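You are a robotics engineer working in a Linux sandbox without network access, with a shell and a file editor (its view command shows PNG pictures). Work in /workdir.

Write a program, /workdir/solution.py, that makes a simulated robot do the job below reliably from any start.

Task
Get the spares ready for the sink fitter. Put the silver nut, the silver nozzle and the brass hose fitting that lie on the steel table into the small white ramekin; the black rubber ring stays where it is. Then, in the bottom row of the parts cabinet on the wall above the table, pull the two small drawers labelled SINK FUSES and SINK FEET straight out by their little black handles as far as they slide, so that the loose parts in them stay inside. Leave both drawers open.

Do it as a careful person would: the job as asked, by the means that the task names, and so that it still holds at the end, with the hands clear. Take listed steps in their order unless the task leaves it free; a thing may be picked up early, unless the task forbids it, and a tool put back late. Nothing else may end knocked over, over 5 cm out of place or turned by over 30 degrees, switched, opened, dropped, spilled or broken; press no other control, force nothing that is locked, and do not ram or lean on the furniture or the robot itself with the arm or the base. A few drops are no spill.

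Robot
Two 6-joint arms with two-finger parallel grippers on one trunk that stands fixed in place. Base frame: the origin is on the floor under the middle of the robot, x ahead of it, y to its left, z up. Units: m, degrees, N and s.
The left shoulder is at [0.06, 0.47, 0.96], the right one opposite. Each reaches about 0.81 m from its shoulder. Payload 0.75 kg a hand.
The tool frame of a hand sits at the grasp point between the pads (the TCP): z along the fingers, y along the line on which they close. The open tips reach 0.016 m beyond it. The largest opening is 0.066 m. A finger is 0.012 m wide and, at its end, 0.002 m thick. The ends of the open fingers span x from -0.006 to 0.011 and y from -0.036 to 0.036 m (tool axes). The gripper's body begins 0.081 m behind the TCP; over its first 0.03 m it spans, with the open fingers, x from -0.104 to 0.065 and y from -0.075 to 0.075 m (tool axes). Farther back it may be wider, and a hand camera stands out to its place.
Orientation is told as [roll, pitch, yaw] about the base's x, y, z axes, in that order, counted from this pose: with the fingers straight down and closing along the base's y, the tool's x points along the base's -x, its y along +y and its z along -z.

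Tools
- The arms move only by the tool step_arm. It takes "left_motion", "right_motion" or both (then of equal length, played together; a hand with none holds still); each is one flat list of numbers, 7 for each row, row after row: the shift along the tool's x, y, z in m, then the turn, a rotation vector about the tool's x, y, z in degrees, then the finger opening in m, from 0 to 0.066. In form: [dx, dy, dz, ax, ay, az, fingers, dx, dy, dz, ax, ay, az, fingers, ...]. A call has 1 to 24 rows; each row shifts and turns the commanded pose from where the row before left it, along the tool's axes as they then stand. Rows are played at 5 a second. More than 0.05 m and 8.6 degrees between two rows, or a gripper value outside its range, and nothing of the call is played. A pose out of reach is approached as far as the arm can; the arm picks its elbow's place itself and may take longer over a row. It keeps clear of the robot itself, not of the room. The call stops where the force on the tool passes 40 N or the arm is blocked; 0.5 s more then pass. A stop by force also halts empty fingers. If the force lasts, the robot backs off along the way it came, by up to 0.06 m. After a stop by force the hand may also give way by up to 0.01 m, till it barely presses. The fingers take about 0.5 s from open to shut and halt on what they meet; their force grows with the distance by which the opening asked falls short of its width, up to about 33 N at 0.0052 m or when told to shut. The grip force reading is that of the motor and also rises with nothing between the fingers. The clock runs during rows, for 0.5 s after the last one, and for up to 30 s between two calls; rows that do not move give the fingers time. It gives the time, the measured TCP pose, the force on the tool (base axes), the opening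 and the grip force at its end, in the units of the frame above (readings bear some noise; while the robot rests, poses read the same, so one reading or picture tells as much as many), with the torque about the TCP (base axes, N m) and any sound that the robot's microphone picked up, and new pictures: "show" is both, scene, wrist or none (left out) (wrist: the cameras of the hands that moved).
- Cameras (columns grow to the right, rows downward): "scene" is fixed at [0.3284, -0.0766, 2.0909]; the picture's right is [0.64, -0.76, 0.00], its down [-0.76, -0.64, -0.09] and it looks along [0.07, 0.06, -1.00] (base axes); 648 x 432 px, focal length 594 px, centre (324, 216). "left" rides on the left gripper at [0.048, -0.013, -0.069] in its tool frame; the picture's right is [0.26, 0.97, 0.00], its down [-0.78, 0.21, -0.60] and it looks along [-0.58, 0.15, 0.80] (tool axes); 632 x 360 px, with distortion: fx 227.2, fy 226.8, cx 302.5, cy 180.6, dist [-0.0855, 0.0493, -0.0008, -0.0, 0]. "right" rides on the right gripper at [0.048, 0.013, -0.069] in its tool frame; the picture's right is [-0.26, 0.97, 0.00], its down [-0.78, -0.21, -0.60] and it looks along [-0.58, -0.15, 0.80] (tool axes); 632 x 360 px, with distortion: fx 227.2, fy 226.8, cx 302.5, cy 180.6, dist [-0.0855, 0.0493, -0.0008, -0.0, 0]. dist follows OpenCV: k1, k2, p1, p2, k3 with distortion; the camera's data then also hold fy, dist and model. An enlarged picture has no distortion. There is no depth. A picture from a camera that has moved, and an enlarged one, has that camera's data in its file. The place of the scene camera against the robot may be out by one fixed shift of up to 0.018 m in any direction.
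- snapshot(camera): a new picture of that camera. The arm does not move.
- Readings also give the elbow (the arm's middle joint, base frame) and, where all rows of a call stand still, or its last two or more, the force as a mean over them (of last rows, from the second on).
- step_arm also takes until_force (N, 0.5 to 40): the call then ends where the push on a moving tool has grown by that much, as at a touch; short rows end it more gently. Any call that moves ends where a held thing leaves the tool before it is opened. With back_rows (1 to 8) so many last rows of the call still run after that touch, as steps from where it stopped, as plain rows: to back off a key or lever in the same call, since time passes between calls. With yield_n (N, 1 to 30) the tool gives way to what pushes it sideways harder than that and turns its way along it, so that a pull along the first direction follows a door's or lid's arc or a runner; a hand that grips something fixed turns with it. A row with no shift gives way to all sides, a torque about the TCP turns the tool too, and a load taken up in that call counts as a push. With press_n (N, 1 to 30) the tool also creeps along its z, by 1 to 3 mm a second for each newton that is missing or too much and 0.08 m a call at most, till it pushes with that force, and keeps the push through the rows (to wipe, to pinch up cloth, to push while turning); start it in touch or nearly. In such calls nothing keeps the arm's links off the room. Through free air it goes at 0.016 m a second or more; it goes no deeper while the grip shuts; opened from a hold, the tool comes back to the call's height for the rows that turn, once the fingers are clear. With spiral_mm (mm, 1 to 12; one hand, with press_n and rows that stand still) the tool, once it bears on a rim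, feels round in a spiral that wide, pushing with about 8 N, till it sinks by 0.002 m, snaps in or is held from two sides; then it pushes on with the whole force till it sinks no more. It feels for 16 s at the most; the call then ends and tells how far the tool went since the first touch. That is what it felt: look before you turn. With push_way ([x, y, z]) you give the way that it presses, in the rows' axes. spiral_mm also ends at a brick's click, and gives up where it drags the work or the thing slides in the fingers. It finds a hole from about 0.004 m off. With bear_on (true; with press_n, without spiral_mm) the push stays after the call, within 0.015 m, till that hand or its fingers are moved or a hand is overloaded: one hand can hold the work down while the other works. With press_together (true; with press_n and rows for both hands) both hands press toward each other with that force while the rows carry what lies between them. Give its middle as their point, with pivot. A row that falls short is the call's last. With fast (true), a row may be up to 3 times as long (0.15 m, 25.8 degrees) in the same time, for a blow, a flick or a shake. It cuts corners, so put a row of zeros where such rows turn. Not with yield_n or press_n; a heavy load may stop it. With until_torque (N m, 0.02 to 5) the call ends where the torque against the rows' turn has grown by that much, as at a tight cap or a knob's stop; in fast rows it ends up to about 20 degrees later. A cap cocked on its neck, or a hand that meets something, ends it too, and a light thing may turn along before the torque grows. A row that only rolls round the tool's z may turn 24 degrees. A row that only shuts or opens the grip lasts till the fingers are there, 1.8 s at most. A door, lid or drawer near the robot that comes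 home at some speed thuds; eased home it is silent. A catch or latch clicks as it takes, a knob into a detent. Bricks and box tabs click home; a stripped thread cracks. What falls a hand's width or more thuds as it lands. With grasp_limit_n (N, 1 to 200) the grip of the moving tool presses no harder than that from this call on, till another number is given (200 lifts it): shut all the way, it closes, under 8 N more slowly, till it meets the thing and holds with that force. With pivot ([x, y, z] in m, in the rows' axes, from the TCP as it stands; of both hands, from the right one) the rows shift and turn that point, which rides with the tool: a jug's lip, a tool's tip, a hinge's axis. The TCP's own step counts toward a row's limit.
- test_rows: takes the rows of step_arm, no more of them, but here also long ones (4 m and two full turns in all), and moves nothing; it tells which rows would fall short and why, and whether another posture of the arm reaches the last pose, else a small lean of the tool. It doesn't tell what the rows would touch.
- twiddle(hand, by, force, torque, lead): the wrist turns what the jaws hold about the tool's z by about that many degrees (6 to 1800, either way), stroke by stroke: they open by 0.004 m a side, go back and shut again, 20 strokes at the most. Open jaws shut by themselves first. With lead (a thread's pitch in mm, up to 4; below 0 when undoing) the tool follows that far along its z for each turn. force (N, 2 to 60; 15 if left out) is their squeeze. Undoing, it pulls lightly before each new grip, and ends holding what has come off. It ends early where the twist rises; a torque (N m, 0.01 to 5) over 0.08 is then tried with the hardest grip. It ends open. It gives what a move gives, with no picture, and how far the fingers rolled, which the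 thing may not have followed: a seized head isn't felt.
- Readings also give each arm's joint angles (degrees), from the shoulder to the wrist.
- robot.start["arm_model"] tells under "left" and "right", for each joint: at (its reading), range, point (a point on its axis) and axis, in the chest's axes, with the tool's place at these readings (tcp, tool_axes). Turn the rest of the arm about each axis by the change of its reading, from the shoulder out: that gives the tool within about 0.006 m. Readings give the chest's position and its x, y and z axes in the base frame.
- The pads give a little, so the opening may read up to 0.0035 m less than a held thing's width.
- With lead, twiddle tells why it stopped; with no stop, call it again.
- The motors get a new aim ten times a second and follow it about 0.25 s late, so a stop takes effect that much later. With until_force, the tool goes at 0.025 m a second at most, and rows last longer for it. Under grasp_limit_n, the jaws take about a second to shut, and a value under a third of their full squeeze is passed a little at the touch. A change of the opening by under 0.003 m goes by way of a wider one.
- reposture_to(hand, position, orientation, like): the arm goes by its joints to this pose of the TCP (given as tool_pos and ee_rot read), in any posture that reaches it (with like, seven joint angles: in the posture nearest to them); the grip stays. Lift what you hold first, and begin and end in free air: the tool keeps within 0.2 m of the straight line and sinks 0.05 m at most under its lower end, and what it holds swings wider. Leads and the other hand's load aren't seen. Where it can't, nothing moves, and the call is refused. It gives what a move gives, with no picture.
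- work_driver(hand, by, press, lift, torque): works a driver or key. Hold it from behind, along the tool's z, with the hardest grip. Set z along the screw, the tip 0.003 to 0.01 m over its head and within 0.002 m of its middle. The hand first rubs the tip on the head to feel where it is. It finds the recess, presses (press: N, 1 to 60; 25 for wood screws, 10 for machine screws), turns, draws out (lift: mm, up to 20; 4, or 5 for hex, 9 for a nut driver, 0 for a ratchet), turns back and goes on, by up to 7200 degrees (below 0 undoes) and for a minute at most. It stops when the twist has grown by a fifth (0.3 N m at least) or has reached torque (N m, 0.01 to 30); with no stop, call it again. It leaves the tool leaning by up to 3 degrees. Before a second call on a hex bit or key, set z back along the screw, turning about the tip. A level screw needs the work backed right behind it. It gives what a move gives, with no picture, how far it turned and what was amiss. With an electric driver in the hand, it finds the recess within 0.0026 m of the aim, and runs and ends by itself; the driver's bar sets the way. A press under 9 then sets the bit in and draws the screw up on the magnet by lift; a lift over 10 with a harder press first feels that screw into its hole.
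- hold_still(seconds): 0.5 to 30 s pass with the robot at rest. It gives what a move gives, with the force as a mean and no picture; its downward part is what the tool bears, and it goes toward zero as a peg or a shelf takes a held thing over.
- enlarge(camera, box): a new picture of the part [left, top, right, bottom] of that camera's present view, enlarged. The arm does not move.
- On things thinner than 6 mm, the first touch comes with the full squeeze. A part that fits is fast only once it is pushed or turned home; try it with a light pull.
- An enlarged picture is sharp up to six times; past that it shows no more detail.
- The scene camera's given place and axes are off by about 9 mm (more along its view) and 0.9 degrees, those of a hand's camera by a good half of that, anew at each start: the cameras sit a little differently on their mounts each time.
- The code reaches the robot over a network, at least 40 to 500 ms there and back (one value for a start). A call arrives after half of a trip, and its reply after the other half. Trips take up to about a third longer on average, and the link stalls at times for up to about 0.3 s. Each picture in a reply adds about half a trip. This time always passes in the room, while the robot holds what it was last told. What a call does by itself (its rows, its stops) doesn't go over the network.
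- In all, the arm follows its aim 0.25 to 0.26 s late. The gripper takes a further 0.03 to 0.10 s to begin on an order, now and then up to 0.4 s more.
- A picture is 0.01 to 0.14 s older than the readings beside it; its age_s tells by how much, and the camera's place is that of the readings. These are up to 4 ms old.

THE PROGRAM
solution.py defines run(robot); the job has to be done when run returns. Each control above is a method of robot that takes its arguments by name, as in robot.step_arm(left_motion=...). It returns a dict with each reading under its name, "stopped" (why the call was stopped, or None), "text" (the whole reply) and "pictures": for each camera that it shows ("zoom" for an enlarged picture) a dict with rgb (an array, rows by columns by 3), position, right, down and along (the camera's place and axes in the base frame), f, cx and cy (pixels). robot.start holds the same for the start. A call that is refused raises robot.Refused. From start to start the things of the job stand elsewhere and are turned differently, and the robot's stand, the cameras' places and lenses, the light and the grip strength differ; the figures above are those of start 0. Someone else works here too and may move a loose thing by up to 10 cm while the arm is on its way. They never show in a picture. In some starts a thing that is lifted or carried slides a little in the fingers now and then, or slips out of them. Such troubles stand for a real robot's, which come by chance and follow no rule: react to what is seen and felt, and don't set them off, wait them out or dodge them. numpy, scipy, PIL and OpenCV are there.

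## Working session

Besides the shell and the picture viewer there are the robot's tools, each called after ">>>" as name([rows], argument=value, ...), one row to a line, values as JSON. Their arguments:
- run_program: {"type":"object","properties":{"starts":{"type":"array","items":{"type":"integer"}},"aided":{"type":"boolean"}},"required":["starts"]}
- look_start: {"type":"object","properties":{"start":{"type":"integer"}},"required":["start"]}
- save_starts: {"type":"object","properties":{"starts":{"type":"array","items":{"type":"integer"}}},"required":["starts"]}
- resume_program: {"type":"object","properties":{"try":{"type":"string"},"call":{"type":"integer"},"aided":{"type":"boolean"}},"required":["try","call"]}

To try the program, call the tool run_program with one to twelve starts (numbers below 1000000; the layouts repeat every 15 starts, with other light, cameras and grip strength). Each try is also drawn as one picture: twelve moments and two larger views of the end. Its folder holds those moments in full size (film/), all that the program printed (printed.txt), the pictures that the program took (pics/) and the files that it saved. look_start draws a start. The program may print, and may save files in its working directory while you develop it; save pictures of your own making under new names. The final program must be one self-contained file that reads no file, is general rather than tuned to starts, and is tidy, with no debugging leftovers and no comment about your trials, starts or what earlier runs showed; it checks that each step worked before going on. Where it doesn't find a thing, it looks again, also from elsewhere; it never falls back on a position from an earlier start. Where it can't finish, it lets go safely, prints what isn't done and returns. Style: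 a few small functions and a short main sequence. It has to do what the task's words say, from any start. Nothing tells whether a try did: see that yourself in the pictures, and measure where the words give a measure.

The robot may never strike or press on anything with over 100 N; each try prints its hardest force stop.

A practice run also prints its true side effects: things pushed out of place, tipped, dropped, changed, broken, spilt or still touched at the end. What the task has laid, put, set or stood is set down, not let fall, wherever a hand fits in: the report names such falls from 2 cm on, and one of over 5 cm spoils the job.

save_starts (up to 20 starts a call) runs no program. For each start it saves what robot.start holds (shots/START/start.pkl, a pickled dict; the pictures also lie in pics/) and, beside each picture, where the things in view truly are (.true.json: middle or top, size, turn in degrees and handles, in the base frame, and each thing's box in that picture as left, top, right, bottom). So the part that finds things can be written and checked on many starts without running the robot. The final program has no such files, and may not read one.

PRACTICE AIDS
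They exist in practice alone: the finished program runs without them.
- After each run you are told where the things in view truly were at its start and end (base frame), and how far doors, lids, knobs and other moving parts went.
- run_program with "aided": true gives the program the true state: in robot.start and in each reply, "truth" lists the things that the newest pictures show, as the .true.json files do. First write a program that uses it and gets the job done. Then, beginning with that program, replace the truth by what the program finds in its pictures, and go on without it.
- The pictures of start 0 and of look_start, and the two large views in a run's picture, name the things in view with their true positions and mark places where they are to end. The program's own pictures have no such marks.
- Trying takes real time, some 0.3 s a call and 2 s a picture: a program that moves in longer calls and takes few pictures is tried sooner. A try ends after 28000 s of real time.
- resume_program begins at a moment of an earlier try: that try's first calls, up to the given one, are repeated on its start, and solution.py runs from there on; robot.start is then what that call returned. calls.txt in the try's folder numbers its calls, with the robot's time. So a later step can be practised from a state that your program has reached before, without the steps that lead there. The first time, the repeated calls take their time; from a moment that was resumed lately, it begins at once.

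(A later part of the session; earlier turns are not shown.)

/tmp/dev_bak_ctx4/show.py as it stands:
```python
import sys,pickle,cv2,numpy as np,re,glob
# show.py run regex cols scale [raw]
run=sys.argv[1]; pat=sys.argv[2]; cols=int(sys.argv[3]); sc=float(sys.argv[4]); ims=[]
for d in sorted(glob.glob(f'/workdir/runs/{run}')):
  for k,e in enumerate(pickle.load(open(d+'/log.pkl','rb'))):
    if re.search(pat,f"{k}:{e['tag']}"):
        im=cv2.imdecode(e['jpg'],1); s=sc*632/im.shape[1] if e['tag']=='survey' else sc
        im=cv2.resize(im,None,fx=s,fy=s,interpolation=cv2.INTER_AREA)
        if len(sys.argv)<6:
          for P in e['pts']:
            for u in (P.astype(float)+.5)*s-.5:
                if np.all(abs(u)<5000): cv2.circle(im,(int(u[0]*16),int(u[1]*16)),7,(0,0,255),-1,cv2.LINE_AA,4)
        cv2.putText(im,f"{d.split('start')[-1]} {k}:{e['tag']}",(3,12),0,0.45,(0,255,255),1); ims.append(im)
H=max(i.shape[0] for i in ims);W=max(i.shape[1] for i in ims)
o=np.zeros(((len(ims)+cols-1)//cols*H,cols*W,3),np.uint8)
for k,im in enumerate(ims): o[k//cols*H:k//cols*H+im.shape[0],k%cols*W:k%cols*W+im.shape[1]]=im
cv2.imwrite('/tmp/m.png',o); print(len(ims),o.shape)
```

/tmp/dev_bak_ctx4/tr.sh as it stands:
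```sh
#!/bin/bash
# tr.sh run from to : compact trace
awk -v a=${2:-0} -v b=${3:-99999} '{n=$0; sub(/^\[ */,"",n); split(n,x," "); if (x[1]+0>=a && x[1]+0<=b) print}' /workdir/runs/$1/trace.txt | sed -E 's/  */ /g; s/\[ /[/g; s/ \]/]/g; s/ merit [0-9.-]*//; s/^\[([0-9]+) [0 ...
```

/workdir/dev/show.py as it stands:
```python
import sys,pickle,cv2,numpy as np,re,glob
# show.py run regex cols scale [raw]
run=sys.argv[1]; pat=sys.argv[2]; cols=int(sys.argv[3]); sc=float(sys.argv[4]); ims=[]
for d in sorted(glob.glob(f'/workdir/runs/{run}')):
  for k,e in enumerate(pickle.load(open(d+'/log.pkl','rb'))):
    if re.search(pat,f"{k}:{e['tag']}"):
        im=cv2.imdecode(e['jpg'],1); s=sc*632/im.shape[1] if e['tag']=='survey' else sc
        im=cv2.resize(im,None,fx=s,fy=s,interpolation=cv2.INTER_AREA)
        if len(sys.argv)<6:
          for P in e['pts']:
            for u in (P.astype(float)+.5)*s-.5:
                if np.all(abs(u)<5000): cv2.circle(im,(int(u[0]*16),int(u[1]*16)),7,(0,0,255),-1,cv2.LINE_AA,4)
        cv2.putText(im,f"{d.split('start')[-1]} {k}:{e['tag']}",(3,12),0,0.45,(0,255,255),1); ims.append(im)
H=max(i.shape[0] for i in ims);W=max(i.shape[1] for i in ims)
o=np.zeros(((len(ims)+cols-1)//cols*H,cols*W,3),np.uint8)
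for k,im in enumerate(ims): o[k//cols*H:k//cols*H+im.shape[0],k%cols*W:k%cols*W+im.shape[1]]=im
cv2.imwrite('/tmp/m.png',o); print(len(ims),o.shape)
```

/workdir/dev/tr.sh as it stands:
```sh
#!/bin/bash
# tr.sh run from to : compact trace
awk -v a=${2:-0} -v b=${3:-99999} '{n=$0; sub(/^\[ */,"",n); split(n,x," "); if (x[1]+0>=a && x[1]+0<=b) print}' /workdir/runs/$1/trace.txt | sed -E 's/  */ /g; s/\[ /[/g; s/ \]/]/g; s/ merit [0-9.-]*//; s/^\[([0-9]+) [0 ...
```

>>> run_program(starts=[608,609,610,611,612,613,614,624])

```text
start 608: the program ran to its end; ended at 432 s after 192 calls; force stops 0; side effects: none; picture: runs/029_start608/film.png
truly, at the start (base frame, m): wash arm nut middle [0.545, -0.151, 0.888], turned 67.0 degrees; ramekin middle [0.578, -0.052, 0.901], turned 175.0 degrees; rinse nozzle middle [0.49, 0.049, 0.892], turned 18.0 degrees; hose tail middle [0.444, -0.061, 0.899], turned -34.0 degrees; sink fuses drawer middle [0.618, -0.148, 1.223], slid to -0.0 (shut 0.0, open 0.13); sink feet drawer middle [0.544, -0.222, 1.223], slid to -0.0 (shut 0.0, open 0.13); measuring jug middle [0.408, 0.691, 0.945], turned 45.0 degrees; sponge middle [0.53, 0.629, 0.896]; can crusher ram middle [0.349, -0.448, 1.201], slid to 0.0 (shut 0.0, open 0.112)
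truly, at the end (base frame, m): wash arm nut middle [0.593, -0.043, 0.894], turned 73.0 degrees; ramekin middle [0.578, -0.048, 0.901], turned 174.0 degrees; rinse nozzle middle [0.572, -0.029, 0.898], turned 44.0 degrees; hose tail middle [0.562, -0.06, 0.905], turned -40.0 degrees; sink fuses drawer middle [0.526, -0.056, 1.223], slid to 0.13 (shut 0.0, open 0.13); sink feet drawer middle [0.452, -0.13, 1.223], slid to 0.13 (shut 0.0, open 0.13); can crusher ram middle [0.349, -0.448, 1.201], slid to 0.0 (shut 0.0, open 0.112); levelling foot middle [0.437, -0.102, 1.23], turned 59.0 degrees; cartridge fuse middle [0.511, -0.028, 1.227], turned -170.0 degrees
truly, parts that move: sink fuses drawer slides from 0 (shut) to 130 (open) mm: -0 at the start, -0 to 130 on the way, 130 at the end; sink feet drawer slides from 0 (shut) to 130 (open) mm: -0 at the start, -0 to 130 on the way, 130 at the end; can crusher ram slides from 0 (shut) to 112 (open) mm: 0 at the start, 0 to 0 on the way, 0 at the end; sink tails drawer slides from 0 (shut) to 130 (open) mm: 0 at the start, 0 to 0 on the way, 0 at the end; glass feet drawer slides from 0 (shut) to 130 (open) mm: 0 at the start, 0 to 0 on the way, 0 at the end; glass fuses drawer slides from 0 (shut) to 130 (open) mm: -0 at the start, -0 to -0 on the way, -0 at the end; glass tails drawer slides from 0 (shut) to 130 (open) mm: 0 at the start, 0 to 0 on the way, 0 at the end; sink seals drawer slides from 0 (shut) to 130 (open) mm: 0 at the start, 0 to 0 on the way, 0 at the end
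All done.

start 609: the program ran to its end; ended at 471 s after 237 calls; force stops 0; side effects: none; picture: runs/029_start609/film.png
truly, at the start (base frame, m): wash arm nut middle [0.508, -0.057, 0.888], turned 20.0 degrees; ramekin middle [0.643, 0.072, 0.901], turned -101.0 degrees; rinse nozzle middle [0.579, -0.039, 0.892], turned -123.0 degrees; hose tail middle [0.615, -0.088, 0.899], turned 115.0 degrees; sink fuses drawer middle [0.689, -0.219, 1.223], slid to -0.0 (shut 0.0, open 0.13); sink feet drawer middle [0.615, -0.293, 1.223], slid to -0.0 (shut 0.0, open 0.13); can crusher ram middle [0.419, -0.518, 1.201], slid to 0.0 (shut 0.0, open 0.112); measuring jug middle [0.479, 0.62, 0.945], turned 45.0 degrees; can crusher lever middle [0.412, -0.511, 1.469], turned to 0.0 degrees (shut 0.0, open 100.0); glass feet drawer middle [0.615, -0.293, 1.308], slid to 0.0 (shut 0.0, open 0.13); sponge middle [0.601, 0.559, 0.896]; pot feet drawer middle [0.615, -0.293, 1.393], slid to -0.0 (shut 0.0, open 0.13)
truly, at the end (base frame, m): wash arm nut middle [0.659, 0.069, 0.894], turned 44.0 degrees; ramekin middle [0.645, 0.076, 0.901], turned -104.0 degrees; rinse nozzle middle [0.634, 0.094, 0.898], turned -124.0 degrees; hose tail middle [0.628, 0.07, 0.905], turned 131.0 degrees; sink fuses drawer middle [0.597, -0.127, 1.223], slid to 0.13 (shut 0.0, open 0.13); sink feet drawer middle [0.523, -0.201, 1.223], slid to 0.13 (shut 0.0, open 0.13); levelling foot middle [0.508, -0.172, 1.23], turned 59.0 degrees; can crusher ram middle [0.419, -0.518, 1.201], slid to 0.0 (shut 0.0, open 0.112)
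truly, parts that move: sink fuses drawer slides from 0 (shut) to 130 (open) mm: -0 at the start, -0 to 130 on the way, 130 at the end; sink feet drawer slides from 0 (shut) to 130 (open) mm: -0 at the start, -0 to 130 on the way, 130 at the end; can crusher ram slides from 0 (shut) to 112 (open) mm: 0 at the start, 0 to 0 on the way, 0 at the end; can crusher lever turns from 0 (shut) to 100 (open) degrees: 0 at the start, 0 to 0 on the way, 0 at the end; glass feet drawer slides from 0 (shut) to 130 (open) mm: 0 at the start, 0 to 0 on the way, 0 at the end; pot feet drawer slides from 0 (shut) to 130 (open) mm: -0 at the start, -0 to -0 on the way, -0 at the end; sink tails drawer slides from 0 (shut) to 130 (open) mm: 0 at the start, 0 to 0 on the way, 0 at the end; sink seals drawer slides from 0 (shut) to 130 (open) mm: 0 at the start, 0 to 0 on the way, 0 at the end
All done.

start 610: the program ran to its end; ended at 562 s after 278 calls; force stops 3, the hardest at 40 N; side effects: nut on the floor; picture: runs/029_start610/film.png
truly, at the start (base frame, m): wash arm nut middle [0.437, 0.016, 0.888], turned 58.0 degrees; ramekin middle [0.554, 0.112, 0.901], turned -137.0 degrees; rinse nozzle middle [0.54, -0.003, 0.892], turned -13.0 degrees; hose tail middle [0.472, -0.059, 0.899], turned -166.0 degrees; sink fuses drawer middle [0.618, -0.148, 1.223], slid to -0.0 (shut 0.0, open 0.13); sink feet drawer middle [0.544, -0.222, 1.223], slid to -0.0 (shut 0.0, open 0.13); measuring jug middle [0.408, 0.691, 0.945], turned 45.0 degrees; sponge middle [0.53, 0.629, 0.896]; can crusher ram middle [0.349, -0.448, 1.201], slid to 0.0 (shut 0.0, open 0.112)
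truly, at the end (base frame, m): wash arm nut middle [0.69, -0.176, 0.008], turned -138.0 degrees; ramekin middle [0.606, 0.038, 0.901], turned -140.0 degrees; rinse nozzle middle [0.62, 0.05, 0.898], turned -14.0 degrees; hose tail middle [0.614, 0.021, 0.905], turned -150.0 degrees; sink fuses drawer middle [0.526, -0.056, 1.223], slid to 0.13 (shut 0.0, open 0.13); sink feet drawer middle [0.452, -0.13, 1.223], slid to 0.13 (shut 0.0, open 0.13); can crusher ram middle [0.349, -0.448, 1.201], slid to 0.0 (shut 0.0, open 0.112); levelling foot middle [0.437, -0.102, 1.23], turned 59.0 degrees; cartridge fuse middle [0.511, -0.028, 1.227], turned -170.0 degrees
truly, parts that move: sink fuses drawer slides from 0 (shut) to 130 (open) mm: -0 at the start, -0 to 130 on the way, 130 at the end; sink feet drawer slides from 0 (shut) to 130 (open) mm: -0 at the start, -0 to 130 on the way, 130 at the end; can crusher ram slides from 0 (shut) to 112 (open) mm: 0 at the start, 0 to 0 on the way, 0 at the end; sink tails drawer slides from 0 (shut) to 130 (open) mm: 0 at the start, 0 to 0 on the way, 0 at the end; glass feet drawer slides from 0 (shut) to 130 (open) mm: 0 at the start, 0 to 0 on the way, 0 at the end; glass fuses drawer slides from 0 (shut) to 130 (open) mm: -0 at the start, -0 to -0 on the way, -0 at the end; sink seals drawer slides from 0 (shut) to 130 (open) mm: 0 at the start, 0 to 0 on the way, 0 at the end; glass tails drawer slides from 0 (shut) to 130 (open) mm: 0 at the start, 0 to 0 on the way, 0 at the end
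the nut slipped out of the fingers
All done.

start 611: the program ran to its end; ended at 471 s after 215 calls; force stops 0; side effects: none; picture: runs/029_start611/film.png
truly, at the start (base frame, m): wash arm nut middle [0.445, -0.163, 0.888], turned 114.0 degrees; ramekin middle [0.66, -0.045, 0.901], turned -179.0 degrees; rinse nozzle middle [0.54, -0.021, 0.892], turned -13.0 degrees; hose tail middle [0.503, 0.038, 0.899], turned -9.0 degrees; sink fuses drawer middle [0.653, -0.183, 1.223], slid to -0.0 (shut 0.0, open 0.13); sink feet drawer middle [0.579, -0.257, 1.223], slid to -0.0 (shut 0.0, open 0.13); can crusher ram middle [0.384, -0.483, 1.201], slid to 0.0 (shut 0.0, open 0.112); glass feet drawer middle [0.579, -0.257, 1.308], slid to 0.0 (shut 0.0, open 0.13); measuring jug middle [0.443, 0.655, 0.945], turned 45.0 degrees; glass fuses drawer middle [0.653, -0.183, 1.308], slid to -0.0 (shut 0.0, open 0.13); pot feet drawer middle [0.579, -0.257, 1.393], slid to -0.0 (shut 0.0, open 0.13); sponge middle [0.566, 0.594, 0.896]; sink tails drawer middle [0.728, -0.109, 1.223], slid to 0.0 (shut 0.0, open 0.13); pot fuses drawer middle [0.653, -0.183, 1.393], slid to -0.0 (shut 0.0, open 0.13); glass tails drawer middle [0.728, -0.109, 1.308], slid to 0.0 (shut 0.0, open 0.13)
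truly, at the end (base frame, m): wash arm nut middle [0.666, -0.04, 0.894], turned 115.0 degrees; ramekin middle [0.66, -0.045, 0.901], turned -179.0 degrees; rinse nozzle middle [0.646, -0.061, 0.898], turned -21.0 degrees; hose tail middle [0.641, -0.029, 0.91], turned -7.0 degrees; sink fuses drawer middle [0.562, -0.091, 1.223], slid to 0.13 (shut 0.0, open 0.13); sink feet drawer middle [0.487, -0.166, 1.223], slid to 0.13 (shut 0.0, open 0.13); levelling foot middle [0.473, -0.137, 1.23], turned 59.0 degrees; can crusher ram middle [0.384, -0.483, 1.201], slid to 0.0 (shut 0.0, open 0.112)
truly, parts that move: sink fuses drawer slides from 0 (shut) to 130 (open) mm: -0 at the start, -0 to 130 on the way, 130 at the end; sink feet drawer slides from 0 (shut) to 130 (open) mm: -0 at the start, -0 to 130 on the way, 130 at the end; can crusher ram slides from 0 (shut) to 112 (open) mm: 0 at the start, 0 to 0 on the way, 0 at the end; glass feet drawer slides from 0 (shut) to 130 (open) mm: 0 at the start, 0 to 0 on the way, 0 at the end; glass fuses drawer slides from 0 (shut) to 130 (open) mm: -0 at the start, -0 to -0 on the way, -0 at the end; pot feet drawer slides from 0 (shut) to 130 (open) mm: -0 at the start, -0 to -0 on the way, -0 at the end; sink tails drawer slides from 0 (shut) to 130 (open) mm: 0 at the start, 0 to 0 on the way, 0 at the end; pot fuses drawer slides from 0 (shut) to 130 (open) mm: -0 at the start, -0 to -0 on the way, -0 at the end
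All done.

start 612: the program ran to its end; ended at 380 s after 208 calls; force stops 0; side effects: none; picture: runs/029_start612/film.png
truly, at the start (base frame, m): wash arm nut middle [0.461, -0.218, 0.888], turned 13.0 degrees; ramekin middle [0.485, 0.047, 0.901], turned -18.0 degrees; rinse nozzle middle [0.45, -0.1, 0.892], turned -170.0 degrees; hose tail middle [0.629, -0.122, 0.899], turned -136.0 degrees; sink fuses drawer middle [0.618, -0.148, 1.223], slid to -0.0 (shut 0.0, open 0.13); sink feet drawer middle [0.544, -0.222, 1.223], slid to -0.0 (shut 0.0, open 0.13); measuring jug middle [0.408, 0.691, 0.945], turned 45.0 degrees; sponge middle [0.53, 0.629, 0.896]; can crusher ram middle [0.349, -0.448, 1.201], slid to 0.0 (shut 0.0, open 0.112)
truly, at the end (base frame, m): wash arm nut middle [0.495, 0.053, 0.894], turned 35.0 degrees; ramekin middle [0.482, 0.042, 0.901], turned -20.0 degrees; rinse nozzle middle [0.49, 0.023, 0.898], turned -179.0 degrees; hose tail middle [0.464, 0.036, 0.905], turned -128.0 degrees; sink fuses drawer middle [0.526, -0.056, 1.223], slid to 0.13 (shut 0.0, open 0.13); sink feet drawer middle [0.452, -0.13, 1.223], slid to 0.13 (shut 0.0, open 0.13); can crusher ram middle [0.349, -0.448, 1.201], slid to 0.0 (shut 0.0, open 0.112); levelling foot middle [0.437, -0.102, 1.23], turned 59.0 degrees; cartridge fuse middle [0.511, -0.028, 1.227], turned -170.0 degrees
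truly, parts that move: sink fuses drawer slides from 0 (shut) to 130 (open) mm: -0 at the start, -0 to 130 on the way, 130 at the end; sink feet drawer slides from 0 (shut) to 130 (open) mm: -0 at the start, -0 to 130 on the way, 130 at the end; can crusher ram slides from 0 (shut) to 112 (open) mm: 0 at the start, 0 to 0 on the way, 0 at the end; glass feet drawer slides from 0 (shut) to 130 (open) mm: 0 at the start, 0 to 0 on the way, 0 at the end; sink tails drawer slides from 0 (shut) to 130 (open) mm: 0 at the start, 0 to 0 on the way, 0 at the end; glass fuses drawer slides from 0 (shut) to 130 (open) mm: -0 at the start, -0 to -0 on the way, -0 at the end; pot feet drawer slides from 0 (shut) to 130 (open) mm: -0 at the start, -0 to -0 on the way, -0 at the end; glass tails drawer slides from 0 (shut) to 130 (open) mm: 0 at the start, 0 to 0 on the way, 0 at the end
All done.

start 613: the program ran to its end; ended at 390 s after 215 calls; force stops 0; side effects: none; picture: runs/029_start613/film.png
truly, at the start (base frame, m): wash arm nut middle [0.377, -0.142, 0.888], turned 21.0 degrees; ramekin middle [0.67, -0.047, 0.901], turned -65.0 degrees; rinse nozzle middle [0.521, -0.002, 0.892], turned 30.0 degrees; hose tail middle [0.598, -0.153, 0.899], turned -169.0 degrees; sink fuses drawer middle [0.653, -0.183, 1.223], slid to -0.0 (shut 0.0, open 0.13); sink feet drawer middle [0.579, -0.257, 1.223], slid to -0.0 (shut 0.0, open 0.13); can crusher ram middle [0.384, -0.483, 1.201], slid to 0.0 (shut 0.0, open 0.112); glass feet drawer middle [0.579, -0.257, 1.308], slid to 0.0 (shut 0.0, open 0.13); measuring jug middle [0.443, 0.655, 0.945], turned 45.0 degrees; glass fuses drawer middle [0.653, -0.183, 1.308], slid to -0.0 (shut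 0.0, open 0.13); pot feet drawer middle [0.579, -0.257, 1.393], slid to -0.0 (shut 0.0, open 0.13); sponge middle [0.566, 0.594, 0.896]; sink tails drawer middle [0.728, -0.109, 1.223], slid to 0.0 (shut 0.0, open 0.13); pot fuses drawer middle [0.653, -0.183, 1.393], slid to -0.0 (shut 0.0, open 0.13); glass tails drawer middle [0.728, -0.109, 1.308], slid to 0.0 (shut 0.0, open 0.13)
truly, at the end (base frame, m): wash arm nut middle [0.649, -0.046, 0.894], turned -7.0 degrees; ramekin middle [0.665, -0.044, 0.901], turned -68.0 degrees; rinse nozzle middle [0.677, -0.035, 0.898], turned 8.0 degrees; sink fuses drawer middle [0.562, -0.091, 1.223], slid to 0.13 (shut 0.0, open 0.13); sink feet drawer middle [0.487, -0.166, 1.223], slid to 0.13 (shut 0.0, open 0.13); levelling foot middle [0.472, -0.137, 1.23], turned 59.0 degrees; can crusher ram middle [0.384, -0.483, 1.201], slid to 0.0 (shut 0.0, open 0.112)
truly, parts that move: sink fuses drawer slides from 0 (shut) to 130 (open) mm: -0 at the start, -0 to 130 on the way, 130 at the end; sink feet drawer slides from 0 (shut) to 130 (open) mm: -0 at the start, -0 to 130 on the way, 130 at the end; can crusher ram slides from 0 (shut) to 112 (open) mm: 0 at the start, 0 to 0 on the way, 0 at the end; glass feet drawer slides from 0 (shut) to 130 (open) mm: 0 at the start, 0 to 0 on the way, 0 at the end; glass fuses drawer slides from 0 (shut) to 130 (open) mm: -0 at the start, -0 to -0 on the way, -0 at the end; pot feet drawer slides from 0 (shut) to 130 (open) mm: -0 at the start, -0 to -0 on the way, -0 at the end; sink tails drawer slides from 0 (shut) to 130 (open) mm: 0 at the start, 0 to 0 on the way, 0 at the end; pot fuses drawer slides from 0 (shut) to 130 (open) mm: -0 at the start, -0 to -0 on the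 way, -0 at the end
the nut slipped out of the fingers
All done.

start 614: the program ran to its end; ended at 418 s after 209 calls; force stops 0; side effects: none; picture: runs/029_start614/film.png
truly, at the start (base frame, m): wash arm nut middle [0.421, -0.151, 0.888], turned -136.0 degrees; ramekin middle [0.564, 0.015, 0.901], turned 48.0 degrees; rinse nozzle middle [0.494, -0.127, 0.892], turned 121.0 degrees; hose tail middle [0.348, -0.095, 0.899], turned 177.0 degrees; sink fuses drawer middle [0.618, -0.148, 1.223], slid to -0.0 (shut 0.0, open 0.13); sink feet drawer middle [0.544, -0.222, 1.223], slid to -0.0 (shut 0.0, open 0.13); measuring jug middle [0.408, 0.691, 0.945], turned 45.0 degrees; sponge middle [0.53, 0.629, 0.896]
truly, at the end (base frame, m): ramekin middle [0.564, 0.015, 0.901], turned 48.0 degrees; sink fuses drawer middle [0.526, -0.056, 1.223], slid to 0.13 (shut 0.0, open 0.13); sink feet drawer middle [0.452, -0.13, 1.223], slid to 0.13 (shut 0.0, open 0.13); levelling foot middle [0.437, -0.102, 1.23], turned 59.0 degrees; cartridge fuse middle [0.511, -0.028, 1.227], turned -170.0 degrees
truly, parts that move: sink fuses drawer slides from 0 (shut) to 130 (open) mm: -0 at the start, -0 to 130 on the way, 130 at the end; sink feet drawer slides from 0 (shut) to 130 (open) mm: -0 at the start, -0 to 130 on the way, 130 at the end; glass feet drawer slides from 0 (shut) to 130 (open) mm: 0 at the start, 0 to 0 on the way, 0 at the end; glass fuses drawer slides from 0 (shut) to 130 (open) mm: -0 at the start, -0 to -0 on the way, -0 at the end; sink tails drawer slides from 0 (shut) to 130 (open) mm: 0 at the start, 0 to 0 on the way, 0 at the end; sink seals drawer slides from 0 (shut) to 130 (open) mm: 0 at the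 start, 0 to 0 on the way, 0 at the end; glass tails drawer slides from 0 (shut) to 130 (open) mm: 0 at the start, 0 to 0 on the way, 0 at the end; sink nuts drawer slides from 0 (shut) to 130 (open) mm: -0 at the start, -0 to -0 on the way, -0 at the end
All done.

start 624: the program ran to its end; ended at 451 s after 227 calls; force stops 0; side effects: none; picture: runs/029_start624/film.png
truly, at the start (base frame, m): wash arm nut middle [0.508, -0.057, 0.888], turned 20.0 degrees; ramekin middle [0.643, 0.072, 0.901], turned -101.0 degrees; rinse nozzle middle [0.579, -0.039, 0.892], turned -123.0 degrees; hose tail middle [0.615, -0.088, 0.899], turned 115.0 degrees; sink fuses drawer middle [0.689, -0.219, 1.223], slid to -0.0 (shut 0.0, open 0.13); sink feet drawer middle [0.615, -0.293, 1.223], slid to -0.0 (shut 0.0, open 0.13); can crusher ram middle [0.419, -0.518, 1.201], slid to 0.0 (shut 0.0, open 0.112); measuring jug middle [0.479, 0.62, 0.945], turned 45.0 degrees; glass feet drawer middle [0.615, -0.293, 1.308], slid to 0.0 (shut 0.0, open 0.13); sponge middle [0.601, 0.559, 0.896]; pot feet drawer middle [0.615, -0.293, 1.393], slid to -0.0 (shut 0.0, open 0.13)
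truly, at the end (base frame, m): wash arm nut middle [0.654, 0.066, 0.894], turned 39.0 degrees; ramekin middle [0.64, 0.069, 0.901], turned -99.0 degrees; rinse nozzle middle [0.63, 0.081, 0.898], turned -112.0 degrees; hose tail middle [0.625, 0.057, 0.905], turned 134.0 degrees; sink fuses drawer middle [0.597, -0.127, 1.223], slid to 0.13 (shut 0.0, open 0.13); sink feet drawer middle [0.523, -0.201, 1.223], slid to 0.13 (shut 0.0, open 0.13); levelling foot middle [0.508, -0.172, 1.23], turned 59.0 degrees; can crusher ram middle [0.419, -0.518, 1.201], slid to 0.0 (shut 0.0, open 0.112)
truly, parts that move: sink fuses drawer slides from 0 (shut) to 130 (open) mm: -0 at the start, -0 to 130 on the way, 130 at the end; sink feet drawer slides from 0 (shut) to 130 (open) mm: -0 at the start, -0 to 130 on the way, 130 at the end; can crusher ram slides from 0 (shut) to 112 (open) mm: 0 at the start, 0 to 0 on the way, 0 at the end; glass feet drawer slides from 0 (shut) to 130 (open) mm: 0 at the start, 0 to 0 on the way, 0 at the end; pot feet drawer slides from 0 (shut) to 130 (open) mm: -0 at the start, -0 to -0 on the way, -0 at the end; sink tails drawer slides from 0 (shut) to 130 (open) mm: 0 at the start, 0 to 0 on the way, 0 at the end; glass fuses drawer slides from 0 (shut) to 130 (open) mm: -0 at the start, -0 to -0 on the way, -0 at the end; glass tails drawer slides from 0 (shut) to 130 (open) mm: 0 at the start, 0 to 0 on the way, 0 at the end
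All done.
```

```bash
cd /workdir/dev; ./tr.sh 029_start610 0 110 | cut -c1-210
```

```text
0 room [485.8 -135.4 0] 46.2
1 back_off right [-35.6 35.2 -0.9]
2 travel right at [151.4 -218.8 1055.9] pitch 75 q [70 -16 107 0 74 -0] miss [-1.2 -1.8 -4.6] lead [-1.1 1.3 10.1] F [1.1, 2.1, -9.3] w 0.0659 bend 108
3 travel left at [151.4 218.8 1055.9] pitch 75 q [-70 -16 107 -0 74 0] miss [0.2 0.8 -1.1] lead [-1.3 0.5 2.7] F [4.1, -10.2, 6.2] w 0.066 bend 107
10 survey#0 cpu 7s rame 0.62; ring 0.65; nut 0.65; hose 0.49; nozz 0.59
10 == pick_up left ['nut']
11 fingers 0.0460 moved [-1.3 -0 -1.1] lead [0 0.5 3.8] F [1.8, -3.9, -1.8] w 0.046 bend 107
12 travel left at [348.1 4.8 987.6] pitch 65 q [-58 33 66 -0 56 1] miss [5.2 4.6 -7.1] lead [2.1 -4.1 5.1] F [-9.0, 13.7, -2.7] w 0.046 bend 66
13 calibrate#1 left 0.95 mount [-3.7 1.8 -0.6]
14 find#2 nut r40 score 0.52 shift [-1.9 -15.2 -5.4] tilt 0.6
14 spot True offsets [0.5 -0.6 0.1 0.3 0.3 -0.5] shift [-2.4 9.7 0.5]
15 travel left at [432.2 46.7 964.7] pitch 70 q [-50 43 54 -0 63 -0] miss [-2.1 -0.6 -1.5] lead [2.5 -0.9 3.4] F [-13.6, 15.7, -4.6] w 0.046 bend 54
15 settle None calls 0 miss [-2.1 -0.6 -1.5] deg 0.7 lead [2.5 -0.9 3.4] F [-13.6, 15.7, -4.6] w 0.046 bend 54
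16 pause moved [0 0 0.1]
17 track#3 nut r16 score 0.69 shift [-1.2 -3 2.8] tilt 0.3
18 settle None calls 1 miss [-0.3 -0 -0.7] deg 0.9 lead [0.3 -3.3 4.3] F [-11.9, 16.2, -2.1] w 0.046 bend 52
19 pause moved [0.3 -0.4 0.2]
20 track#4 nut r8 score 0.71 shift [-0.5 -0.8 0.5] tilt 0.6
22 settle None calls 2 miss [-0.4 -1.1 -0.2] deg 1.0 lead [0.1 -2.4 3.7] F [-15.2, 17.2, -2.2] w 0.046 bend 51
23 pause moved [0.2 -0.2 0.4]
24 track#5 nut r4 score 0.67 shift [-0.3 -0.6 0.4] tilt 0.8
25 fingers 0.0000 moved [-0.9 -0.4 0.4] lead [0.5 -1.1 12.6] F [11.4, -13.4, 3.3] w 0.0139 bend 51
26 picked offsets [0.7 0 -0.3 -0.5 -0.3 0.9] shift [-2.3 16.7 -0.2]
26 == put_in_ramekin left []
26 release plan fall 1 slot [17.2 -8.8] held [14.7 0 24.3] at [573.8 124.6 916.7] pitch 60 q [-36 51 52 1 48 -2]
26 detour via [8 -13 22 -20 -23 18] least gap 20
27 travel left at [569 127 964.7] pitch 60 q [-36 48 48 1 55 -2] miss [-0.1 -0.4 3.1] lead [0.3 -1.6 3.6] F [-17.6, 14.6, -4.1] w 0.0139 bend 48
28 find#6 ramekin r20 score 0.52 NONE shift [0.8 -1.4 0.5] tilt 1.1
29 find#7 ramekin r60 score 0.48 NONE shift [0.4 -1.1 0.7] tilt 0.8
29 spot False offsets [0.7 0 -0.3 -0.5 -0.3 0.9] shift [-2.3 16.7 -0.2]
29 detour via [0 -5 8 1 -6 2] least gap 22
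30 STOP stopped in row 9 (left hand): the held thing left the tool; the commanded pose is now the measured one | 
30 PRINT the nut slipped out of the fingers
31 travel left at [151.6 234.4 1057.7] pitch 74 q [-70 -16 107 0 74 0] miss [-0.9 5.2 9.6] lead [-2.7 -0.3 -1.5] F [4.3, -8.5, 3.6] w 0.0 bend 108
38 survey#8 cpu 34s rame 0.62; ring 0.66; hose 0.48; nozz 0.59 | MISSING ['nut']
38 == pick_up left ['nozzle']
39 fingers 0.0460 moved [-2 3.2 -1.2] lead [-0.7 -3.5 -0.3] F [1.7, -1.3, 1.4] w 0.0459 bend 108
40 travel left at [550.2 99.1 982.6] pitch 65 q [-40 53 34 3 69 -8] miss [2.9 0.4 -15.3] lead [1.5 -1.4 -8] F [-20.8, 16.4, -4.8] w 0.0459 bend 34
41 find#9 nozzle r20 score 0.74 shift [-0.8 -0.6 0.1] tilt 0.7
41 spot True offsets [1 0.1 -0.4 -0.2 -0.3 0.6] shift [-5.2 14.7 0.3]
41 detour via [2 -1 -0 -7 1 15] least gap 31
42 travel left at [518.6 45.9 956.4] pitch 50 q [-45 45 58 1 38 -2] miss [-0.4 -1.9 -3.4] lead [-2 -0.7 11.4] F [17.1, -16.6, 0.7] w 0.0459 bend 57
42 settle None calls 0 miss [-0.4 -1.9 -3.4] deg 0.9 lead [-2 -0.7 11.4] F [17.1, -16.6, 0.7] w 0.0459 bend 57
43 pause moved [-0 0.7 -1.7]
44 track#10 nozzle r16 score 0.68 shift [-2.8 -1.5 -0.4] tilt 0.5
45 settle None calls 1 miss [-1.4 -0.3 1.9] deg 0.6 lead [-0.7 -1.4 -10.2] F [-15.0, 16.4, -2.4] w 0.0459 bend 52
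46 pause moved [-0.2 -0 0.4]
47 track#11 nozzle r8 score 0.61 shift [-0.2 -0 0] tilt 0.4
49 settle None calls 2 miss [0.5 -0.3 -0.8] deg 0.7 lead [1.6 1.4 -9.6] F [-18.2, 16.4, -1.2] w 0.0458 bend 46
50 pause moved [0.3 -0.1 1.2]
51 track#12 nozzle r4 score 0.56 shift [0.2 -0.4 0.2] tilt 0.7
52 fingers 0.0000 moved [-0.6 0.3 0.8] lead [0.2 0.1 0.3] F [-5.3, 4.8, 0.5] w 0.0123 bend 46
53 picked offsets [1.7 0 -0.3 -0.9 -0.3 2] shift [-6.1 11.8 0.5]
53 == put_in_ramekin left []
53 release plan fall 1 slot [16.1 -8] held [18.7 0 24.1] at [571.3 126.3 916.6] pitch 50 q [-36 46 65 2 30 -3]
53 detour via [2 -5 1 -14 7 39] least gap 20
54 travel left at [566.5 128.7 964.6] pitch 50 q [-36 41 63 2 36 -3] miss [0.7 -0.1 5.2] lead [-0 1.6 10.6] F [16.0, -13.0, 0.8] w 0.0123 bend 62
55 find#13 ramekin r20 score 0.24 shift [17.9 -26 19.7] tilt 6.7
56 find#14 ramekin r60 score 0.49 shift [47 -61.6 7.4] tilt 2.3
56 spot False offsets [1.7 0 -0.3 -0.9 -0.3 2] shift [-6.1 11.8 0.5]
57 travel left at [494.6 55.5 1000.1] pitch 65 q [-49 50 35 11 72 -26] miss [0.3 1.4 -1.8] lead [-0.6 -2.8 -7.7] F [-15.8, 21.3, -6.4] w 0.0123 bend 36
58 find#15 ramekin r20 score 0.18 shift [-3.4 0.3 17.2] tilt 3.1
59 find#16 ramekin r60 score 0.25 shift [43.1 8 5.9] tilt 16.6
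59 spot False offsets [1.7 0 -0.3 -0.9 -0.3 2] shift [-6.1 11.8 0.5]
61 travel left at [150.4 230.3 1058.2] pitch 74 q [-70 -16 107 0 74 0] miss [-1.7 3 6.7] lead [-1.1 -1.6 1] F [3.7, -8.7, 5.2] w 0.0123 bend 107
68 survey#17 cpu 35s rame 0.68; ring 0.65; nut 0.34 IN t134; hose 0.48
70 travel left at [594.5 141.1 987.6] pitch 60 q [-35 52 37 4 62 -9] miss [3.6 3.9 -13.4] lead [2.3 -0.6 -6.7] F [-19.9, 12.5, -4.1] w 0.0123 bend 36
71 find#18 ramekin r20 score 0.80 shift [4.6 2.1 0.1] tilt 0.8
71 spot True offsets [1.6 -0.1 -0.1 -1.2 -0.3 2.7] shift [-8.3 11.2 -0]
72 load#19 nozzle r10 score 0.62 shift [-0.8 0.9 -0] tilt 13.1
72 release plan fall 12 slot [4.7 11.7] held [20.2 0.5 23.2] at [610.5 69.6 928.8] pitch 45 q [-38 58 43 0 35 -1]
72 detour via [-1 -6 11 -14 -11 12] least gap 24
73 travel left at [609.3 66 965.3] pitch 45 q [-38 57 38 1 41 -2] miss [-1.4 -0.6 -3.6] lead [0.1 -3 -7.8] F [-19.7, 15.6, -3.2] w 0.0123 bend 39
73 settle None calls 0 miss [-1.4 -0.6 -3.6] deg 0.4 lead [0.1 -3 -7.8] F [-19.7, 15.6, -3.2] w 0.0123 bend 39
74 pause moved [0.9 0.3 1.1]
75 track#20 ramekin r10 score 0.71 shift [0.2 -0.3 0.3] tilt 0.1
78 lower miss [-0.3 1.2 -1.3] lead [0.6 -0.6 3.7] F [-0.4, 0.1, -0.2] w 0.0123 bend 43
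79 fingers 0.0213 moved [1 0 0.7] lead [-0.4 -0.6 3] F [-2.2, 1.5, -1.6] w 0.0211 bend 43
81 travel left at [146.8 230 1057.3] pitch 74 q [-70 -16 107 0 74 -0] miss [1.6 3.3 7.6] lead [-1.4 -0.2 0.2] F [4.7, -9.3, 3.3] w 0.0211 bend 107
88 survey#21 cpu 84s rame 0.70; ring 0.65; nut 0.37 IN t138; hose 0.48 | MISSING ['nozzle']
88 == pick_up left ['hose fitting']
89 fingers 0.0460 moved [-1.3 2.8 -0.6] lead [-0.2 -3 0.8] F [2.3, -4.3, 1.9] w 0.0464 bend 108
90 travel left at [489.5 40.7 989.6] pitch 65 q [-47 51 36 3 69 -8] miss [4.8 0.6 -12.6] lead [0.9 -1 -9.5] F [-17.1, 18.8, -5.7] w 0.0464 bend 34
91 find#22 hose fitting r20 score 0.65 shift [1 0.1 0] tilt 0.2
91 spot True offsets [1.4 -0 -0.3 -1.3 -0.2 2.8] shift [-7.4 12.7 -0.4]
92 travel left at [447.4 -3.4 965] pitch 45 q [-52 40 67 2 28 -3] miss [-1.7 -0.1 -5.4] lead [-2.7 -1.3 11.4] F [13.9, -16.8, -0.7] w 0.0464 bend 67
92 settle None calls 0 miss [-1.7 -0.1 -5.4] deg 0.5 lead [-2.7 -1.3 11.4] F [13.9, -16.8, -0.7] w 0.0464 bend 67
93 pause moved [-0.3 0.2 -0.2]
94 track#23 hose fitting r16 score 0.60 shift [0.9 -1.5 -0.8] tilt 0.3
95 settle None calls 1 miss [-2.2 -0.3 -0.2] deg 0.6 lead [0.2 -1.1 -9.1] F [-12.8, 15.8, -0.9] w 0.0464 bend 60
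96 pause moved [0.3 0.2 0.1]
97 track#24 hose fitting r8 score 0.57 shift [0 -0.2 -0] tilt 0.3
99 settle None calls 2 miss [0.9 0.7 0] deg 0.6 lead [0.3 -0.1 -9.1] F [-14.6, 16.3, -0.6] w 0.0464 bend 54
100 pause moved [-0.2 0.2 0.2]
101 track#25 hose fitting r4 score 0.59 shift [-0.1 -0.3 -0.1] tilt 0.8
102 settle None calls 1 miss [-0.4 0.2 0.2] deg 0.8 lead [-2.9 -1.4 2.4] F [7.8, -8.9, 0.0] w 0.0464 bend 54
103 pause moved [-0.2 -0.1 0.1]
104 track#26 hose fitting r4 score 0.58 shift [0 0.2 0.2] tilt 0.5
105 fingers 0.0000 moved [-0.7 -0 0.5] lead [-1.5 -1.2 1.6] F [-2.0, 1.6, 0.4] w 0.0118 bend 54
106 picked offsets [1 0.1 -0.1 -1.1 -0.8 2.7] shift [-4.9 18.1 1.7]
106 == put_in_ramekin left []
106 release plan fall 1 slot [9.4 -17.1] held [27.7 -0.1 32.6] at [615.3 47.6 929.2] pitch 40 q [-40 60 41 4 30 -7]
106 detour via [10 -4 5 -29 -2 22] least gap 21
107 travel left at [612.9 52.4 977.2] pitch 40 q [-39 57 38 3 36 -6] miss [-0.2 0.5 1.3] lead [-0.6 -3 -7.7] F [-17.5, 14.4, -1.1] w 0.0117 bend 37
108 find#27 ramekin r20 score 0.27 NONE shift [15.2 -22.2 -19.9] tilt 8.8
109 find#28 ramekin r60 score 0.37 NONE shift [-15.1 -64.6 17.6] tilt 11.5
109 spot False offsets [1 0.1 -0.1 -1.1 -0.8 2.7] shift [-4.9 18.1 1.7]
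109 detour via [6 -11 23 -36 -19 16] least gap 22
110 travel left at [597.8 144.3 987.6] pitch 60 q [-34 53 35 5 64 -10] miss [-0.1 0.2 -0.6] lead [-0.7 -2.3 -6.8] F [-21.5, 15.7, -5.6] w 0.0117 bend 35
```

```bash
cd /workdir/dev; for s in 613 614 611; do echo "## $s"; ./tr.sh 029_start$s | grep -E "SOUND|STOP|PRINT|survey|==|lower" | cut -c1-150; done
```

```text
## 613
10 survey#0 cpu 7s rame 0.66; ring 0.49; nut 0.59; hose 0.64; nozz 0.57
10 == pick_up right ['nut']
28 STOP stopped in row 4 (right hand): the held thing left the tool; the commanded pose is now the measured one | 
29 PRINT the nut slipped out of the fingers
36 survey#6 cpu 7s rame 0.67; ring 0.49; nut 0.56; hose 0.63; nozz 0.57
36 == pick_up right ['nozzle']
58 == put_in_ramekin right []
70 lower miss [-0.9 1.6 -0.1] lead [2.4 0.9 22.8] F [-5.9, -5.2, 0.1] w 0.0125 bend 37
80 survey#18 cpu 7s rame 0.66; ring 0.47; nut 0.56; hose 0.63; nozz 0.53 IN
80 == pick_up right ['hose fitting']
94 == put_in_ramekin right []
106 lower miss [-0.1 -0.1 -0.3] lead [0.6 -0.5 21.2] F [10.4, 6.2, -0.4] w 0.0115 bend 45
116 survey#28 cpu 14s rame 0.68; ring 0.49; nut 0.56; hose 0.53 IN; nozz 0.54 IN
116 == pick_up right ['nut']
130 == put_in_ramekin right []
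142 lower miss [-1 -0 -1.7] lead [1.8 2 22.8] F [9.8, 6.3, 1.4] w 0.0146 bend 34
152 survey#38 cpu 17s rame 0.65; ring 0.48; nut 0.49 IN t18; hose 0.48 IN; nozz 0.51 IN
152 == find_drawers right []
165 == pull_drawer right [1]
188 == pull_drawer right [0]
215 PRINT All done.
## 614
10 survey#0 cpu 7s rame 0.71; ring 0.56; nut 0.59; hose 0.55; nozz 0.60
10 == pick_up right ['nut']
29 == put_in_ramekin right []
40 lower miss [0.4 -1.1 2.1] lead [2.3 0 13.4] F [-6.8, -4.5, -1.1] w 0.0144 bend 40
50 survey#12 cpu 8s rame 0.74; ring 0.56; nut 0.48 IN; hose 0.56; nozz 0.60
50 == pick_up left ['nozzle']
63 survey#16 cpu 6s rame 0.75; ring 0.56; nut 0.48 IN; hose 0.55; nozz 0.60
82 == put_in_ramekin left []
94 lower miss [0 -0.3 0.5] lead [-0.2 -1.7 15.4] F [-14.0, 13.4, -4.2] w 0.0126 bend 40
104 survey#27 cpu 13s rame 0.76; ring 0.56; nut 0.44 IN; hose 0.55; nozz 0.48 IN
104 == pick_up left ['hose fitting']
119 == put_in_ramekin left []
131 lower miss [-0 -0.3 -0.6] lead [-0.1 0 18.2] F [20.2, -17.8, 4.9] w 0.0117 bend 48
141 survey#37 cpu 47s rame 0.76; ring 0.55; nut 0.40 IN; hose 0.43 IN t21; nozz 0.44 IN
141 == find_drawers right []
155 == pull_drawer right [1]
179 == pull_drawer right [0]
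209 PRINT All done.
## 611
10 survey#0 cpu 8s rame 0.75; nut 0.61; hose 0.64; nozz 0.62 | MISSING ['ring']
10 == pick_up right ['nut']
34 == put_in_ramekin right []
48 lower miss [0.2 0.6 0.6] lead [1 -1.3 9.9] F [15.3, 11.9, 1.9] w 0.0144 bend 37
58 survey#12 cpu 8s rame 0.74; nut 0.61 IN; hose 0.64; nozz 0.62 | MISSING ['ring']
58 == pick_up right ['nozzle']
82 == put_in_ramekin right []
91 lower miss [0.9 -1.6 0.3] lead [0.7 0.5 10.6] F [9.6, 7.2, -0.5] w 0.0124 bend 44
101 survey#21 cpu 12s rame 0.74; nut 0.66 IN; hose 0.64; nozz 0.64 IN | MISSING ['ring']
101 == pick_up right ['hose fitting']
124 == put_in_ramekin right []
136 lower miss [-0.6 -0.5 0.8] lead [0.2 2.1 12.7] F [-6.5, -4.6, -2.3] w 0.0115 bend 51
146 survey#33 cpu 80s rame 0.75; nut 0.55 IN; hose 0.36 IN t22; nozz 0.63 IN | MISSING ['ring']
146 == find_drawers right []
159 == pull_drawer right [1]
184 == pull_drawer right [0]
215 PRINT All done.
```

```bash
cd /workdir/dev; export OMP_NUM_THREADS=1; ./tr.sh 029_start610 110 300 | grep -E "SOUND|STOP|PRINT|survey|==|lower|draw_out|pull|drawer|cabinet" | cut -c1-190;  ./tr.sh 029_start614 50 66 | cut -c1-170; sed -n 25,33p ../runs/029_start610/calls.txt | cut -c1-300; ls ../runs/029_start610 ../runs/029_start610/film; python3 show.py '029_start610' '^(5|6|7|8|14|17|18|21):' 3 0.8 raw
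```

```text
118 lower miss [-0 -0.3 0.4] lead [-1 -0.4 3.6] F [-9.1, 7.8, -2.9] w 0.0117 bend 41
128 survey#32 cpu 45s rame 0.72; ring 0.65; hose 0.68 IN; nozz 0.46 IN | MISSING ['nut']
128 == find_drawers right []
134 cabinet#34 col 0 score 0.74 moved(room) [8.4 33.6 4.7] deg 4.0
138 cabinet#35 col 0 score 0.79 moved(room) [5.8 1.1 -0.7] deg 0.4
141 cabinet#37 col 1 score 0.81 moved(room) [2.1 1.5 0.4] deg 0.1
142 == pull_drawer right [1]
145 cabinet#39 col 1 score 0.83 moved(room) [2.2 0.2 -1.3] deg 0.2
147 cabinet#40 col 1 score 0.72 moved(room) [3.7 -0.4 -0.7] deg 0.1
152 cabinet#41 col 1 score 0.60 moved(room) [1.5 0.5 -1.3] deg 0.1
159 STOP stopped in row 8 (right hand): the force on the tool passed its limit at 40 N (the readings are from after the stop); the commanded pose is now the measured one | 
159 pull False moved(room) [-0.4 0.3 0.7] lead [0 0 0] F [4.3, 2.5, 1.1] w 0.0043 bend 55
160 draw_out True felt -0.0002 lead [11.3 -29.4 13.8] F [8.0, 25.9, 1.2] w 0.0043 bend 55
163 cabinet#42 col 1 score 0.76 moved(room) [3 -0.5 -1.2] deg 0.1
164 drawer#43 col 1 felt 0.00038315938814120765 seen 0.0005 score 0.77
164 == pull_drawer right [1]
167 cabinet#44 col 1 score 0.84 moved(room) [1.2 0.8 -1.1] deg 0.1
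170 cabinet#45 col 1 score 0.72 moved(room) [3.1 -1.6 -0.4] deg 0.1
175 cabinet#46 col 1 score 0.59 moved(room) [1.4 1.9 -2.5] deg 0.2
182 STOP stopped in row 8 (right hand): the force on the tool passed its limit at 40 N (the readings are from after the stop); the commanded pose is now the measured one | 
182 pull False moved(room) [-0.5 0.3 0.5] lead [0 0 0] F [4.1, 4.2, 0.6] w 0.0041 bend 54
183 draw_out True felt 0.0001 lead [13.7 -25.6 7] F [-4.7, 17.1, 0.2] w 0.0041 bend 54
186 cabinet#47 col 1 score 0.76 moved(room) [3.1 -1 -0.8] deg 0.1
187 drawer#48 col 1 felt 0.0008089246919208981 seen 0.0009 score 0.75
187 == pull_drawer right [1]
190 cabinet#49 col 1 score 0.84 moved(room) [1.3 0 -0.8] deg 0.1
192 cabinet#50 col 1 score 0.73 moved(room) [3 -1.1 -0.6] deg 0.2
197 cabinet#51 col 1 score 0.60 moved(room) [0.6 2 -2.5] deg 0.1
204 pull True moved(room) [-0.6 6.4 0.7] lead [-5.3 -3.1 7.8] F [24.6, 25.6, 6.5] w 0.004 bend 53
206 STOP stopped in row 11 (right hand): the force on the tool passed its limit at 40 N (the readings are from after the stop); the commanded pose is now the measured one | 
206 pull False moved(room) [-0.2 8.9 0.4] lead [0 0 0] F [-4.3, -4.6, -0.1] w 0.004 bend 54
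207 draw_out True felt 0.0006 lead [7.1 -11.7 -0] F [-3.5, -1.9, -0.6] w 0.0042 bend 54
210 cabinet#52 col 1 score 0.72 moved(room) [2.6 -0.8 -0.7] deg 0.2
211 drawer#53 col 1 felt 0.009751250899785235 seen 0.0013 score 0.76
211 == pull_drawer right [1]
214 cabinet#54 col 1 score 0.78 moved(room) [2.1 -0.7 -1.2] deg 0.1
216 cabinet#55 col 1 score 0.71 moved(room) [3.5 -1.6 0.2] deg 0.1
219 cabinet#56 col 1 score 0.61 moved(room) [2 1.2 -1.9] deg 0.1
223 pull True moved(room) [-0.3 34.7 0.7] lead [-7.6 -2.7 12.2] F [24.6, 26.9, 5.7] w 0.0075 bend 56
225 pull True moved(room) [-0 32.9 0.1] lead [-8.8 -2.5 12.7] F [22.4, 27.0, 4.1] w 0.0075 bend 57
227 pull True moved(room) [-0.1 30.1 0.5] lead [-10.2 -1.2 13.9] F [17.9, 18.7, 2.5] w 0.0075 bend 57
229 pull True moved(room) [0.5 11 0.1] lead [-8.8 2.2 6.2] F [9.3, 7.9, -0.2] w 0.0075 bend 57
230 pull True moved(room) [-0 6.1 0.1] lead [-8.7 2 6.2] F [6.0, -1.2, -1.1] w 0.0075 bend 57
231 pull True moved(room) [-0.1 5.3 0.1] lead [-9.2 2.5 6.3] F [10.7, 13.4, 2.0] w 0.0075 bend 57
232 pull True moved(room) [-0.3 5.8 0.3] lead [-9.2 2.8 6.2] F [10.2, 4.2, 0.1] w 0.0075 bend 57
233 pull True moved(room) [0.1 0.1 0.1] lead [-13.5 6.9 6.3] F [11.6, 3.9, -0.2] w 0.0075 bend 57
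234 draw_out True felt 0.1274 lead [-7.9 2.2 3.5] F [16.1, 18.5, 7.8] w 0.0075 bend 57
237 cabinet#57 col 1 score 0.54 moved(room) [-3.4 -1 -1.8] deg 0.2
238 drawer#58 col 1 felt 0.13724921231617498 seen 0.1309 score 0.47
238 == pull_drawer right [0]
241 cabinet#59 col 0 score 0.80 moved(room) [7 0.3 -1.5] deg 0.1
243 cabinet#60 col 0 score 0.73 moved(room) [2.5 -0.7 -1] deg 0.2
248 cabinet#61 col 0 score 0.62 moved(room) [1.6 1.4 -1.3] deg 0.2
255 pull True moved(room) [-0.5 10.6 0.4] lead [-6.6 -5.1 7.3] F [22.1, 19.7, 2.3] w 0.0041 bend 86
257 pull True moved(room) [0.3 21.7 0] lead [-6.6 -6.1 7.8] F [23.6, 23.0, 2.6] w 0.0042 bend 86
259 pull True moved(room) [0.3 23.6 0] lead [-6.3 -5.5 7.5] F [19.4, 18.9, 0.6] w 0.0042 bend 86
261 pull True moved(room) [0.5 24.2 0] lead [-6.5 -4.7 9.1] F [18.1, 14.8, -0.3] w 0.0043 bend 86
263 pull True moved(room) [0.2 24.2 -0] lead [-6.8 -2.9 11.3] F [12.1, 7.9, -4.6] w 0.0043 bend 85
265 pull True moved(room) [-0 22.4 -0.1] lead [-5.8 3 3] F [8.5, -4.8, -0.6] w 0.0044 bend 84
267 pull True moved(room) [-0.3 4.5 -0] lead [-5.5 2.4 3.1] F [10.8, -2.8, -0.3] w 0.0041 bend 83
268 pull True moved(room) [0.1 10.4 0.2] lead [-6.6 3.5 2.7] F [10.3, 3.5, -0.6] w 0.0042 bend 83
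269 pull True moved(room) [0 5.8 -0] lead [-6.9 3.6 2.6] F [10.2, -5.4, -0.3] w 0.0042 bend 82
270 pull True moved(room) [0.1 0.2 -0] lead [-11 7.8 2.4] F [13.1, -1.2, -0.4] w 0.0042 bend 82
271 draw_out True felt 0.1293 lead [-6.4 2 1.8] F [12.7, 6.1, 2.2] w 0.0042 bend 82
274 cabinet#62 col 0 score 0.56 moved(room) [-0.7 -0.9 -2.1] deg 0.1
275 drawer#63 col 0 felt 0.12950966511656453 seen 0.1305 score 0.47
278 PRINT All done.
50 survey#12 cpu 8s rame 0.74; ring 0.56; nut 0.48 IN; hose 0.56; nozz 0.60
50 == pick_up left ['nozzle']
51 fingers 0.0460 moved [-1.7 2.1 1.5] lead [0 -0.6 3] F [-1.5, 2.2, -3.9] w 0.046 bend 107
52 travel left at [500.3 -45.7 968.6] pitch 50 q [-48 55 38 -5 48 8] miss [4.5 5.3 -11.7] lead [2.6 -3 5.9] F [-18.5, 21.2, -2.7] w 0.046 bend 38
53 calibrate#13 left 0.99 mount [10.1 -1.4 -5.1]
54 find#14 nozzle r40 score 0.36 shift [6.3 0.6 -1.8] tilt 176.7
55 find#15 nozzle r60 score 0.35 shift [6.1 0.1 -1.6] tilt 175.3
55 spot False offsets [0 0 0 0 0 0] shift [0 0 0]
56 travel left at [151.4 218.8 1055.9] pitch 75 q [-70 -16 107 -0 74 0] miss [-1.2 -1.2 6] lead [-1.7 3.2 3.6] F [4.5, -12.1, 5.7] w 0.046 bend 106
63 survey#16 cpu 6s rame 0.75; ring 0.56; nut 0.48 IN; hose 0.55; nozz 0.60
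64 travel left at [386.8 -105.8 1004.4] pitch 50 q [-59 50 40 -4 50 6] miss [2.8 4.1 -11.3] lead [2.7 -3.2 6.8] F [-13.1, 21.6, -4.3] w 0.046 bend 41
65 find#17 nozzle r50 score 0.59 shift [2.3 0.3 7.3] tilt 4.7
65 spot True offsets [-0.7 0.4 0.3 2.5 1.3 1] shift [-0.5 -5.4 0.5]
66 travel left at [457.9 -86.7 944.4] pitch 35 q [-53 49 59 -4 14 0] miss [1.3 -1.9 -7.5] lead [1.7 1.2 33.1] F [16.0, -22.0, -3.5] w 0.046 bend 58
66 settle None calls 0 miss [1.3 -1.9 -7.5] deg 0.7 lead [1.7 1.2 33.1] F [16.0, -22.0, -3.5] w 0.046 bend 58
25 49.5 s step_arm
26 51.4 s step_arm
27 58.9 s step_arm
28 59.0 s enlarge
29 59.4 s enlarge
30 65.7 s step_arm
31 69.8 s step_arm
32 69.9 s snapshot
33 70.0 s enlarge
../runs/029_start610:
calls.txt
film
film.png
log.pkl
pics
printed.txt
solution.py
trace.txt

../runs/029_start610/film:
00_0s.png
01_20s.png
02_51s.png
03_70s.png
04_121s.png
05_181s.png
06_205s.png
07_286s.png
08_334s.png
09_392s.png
10_486s.png
11_562s.png
8 (1011, 1518, 3)
```

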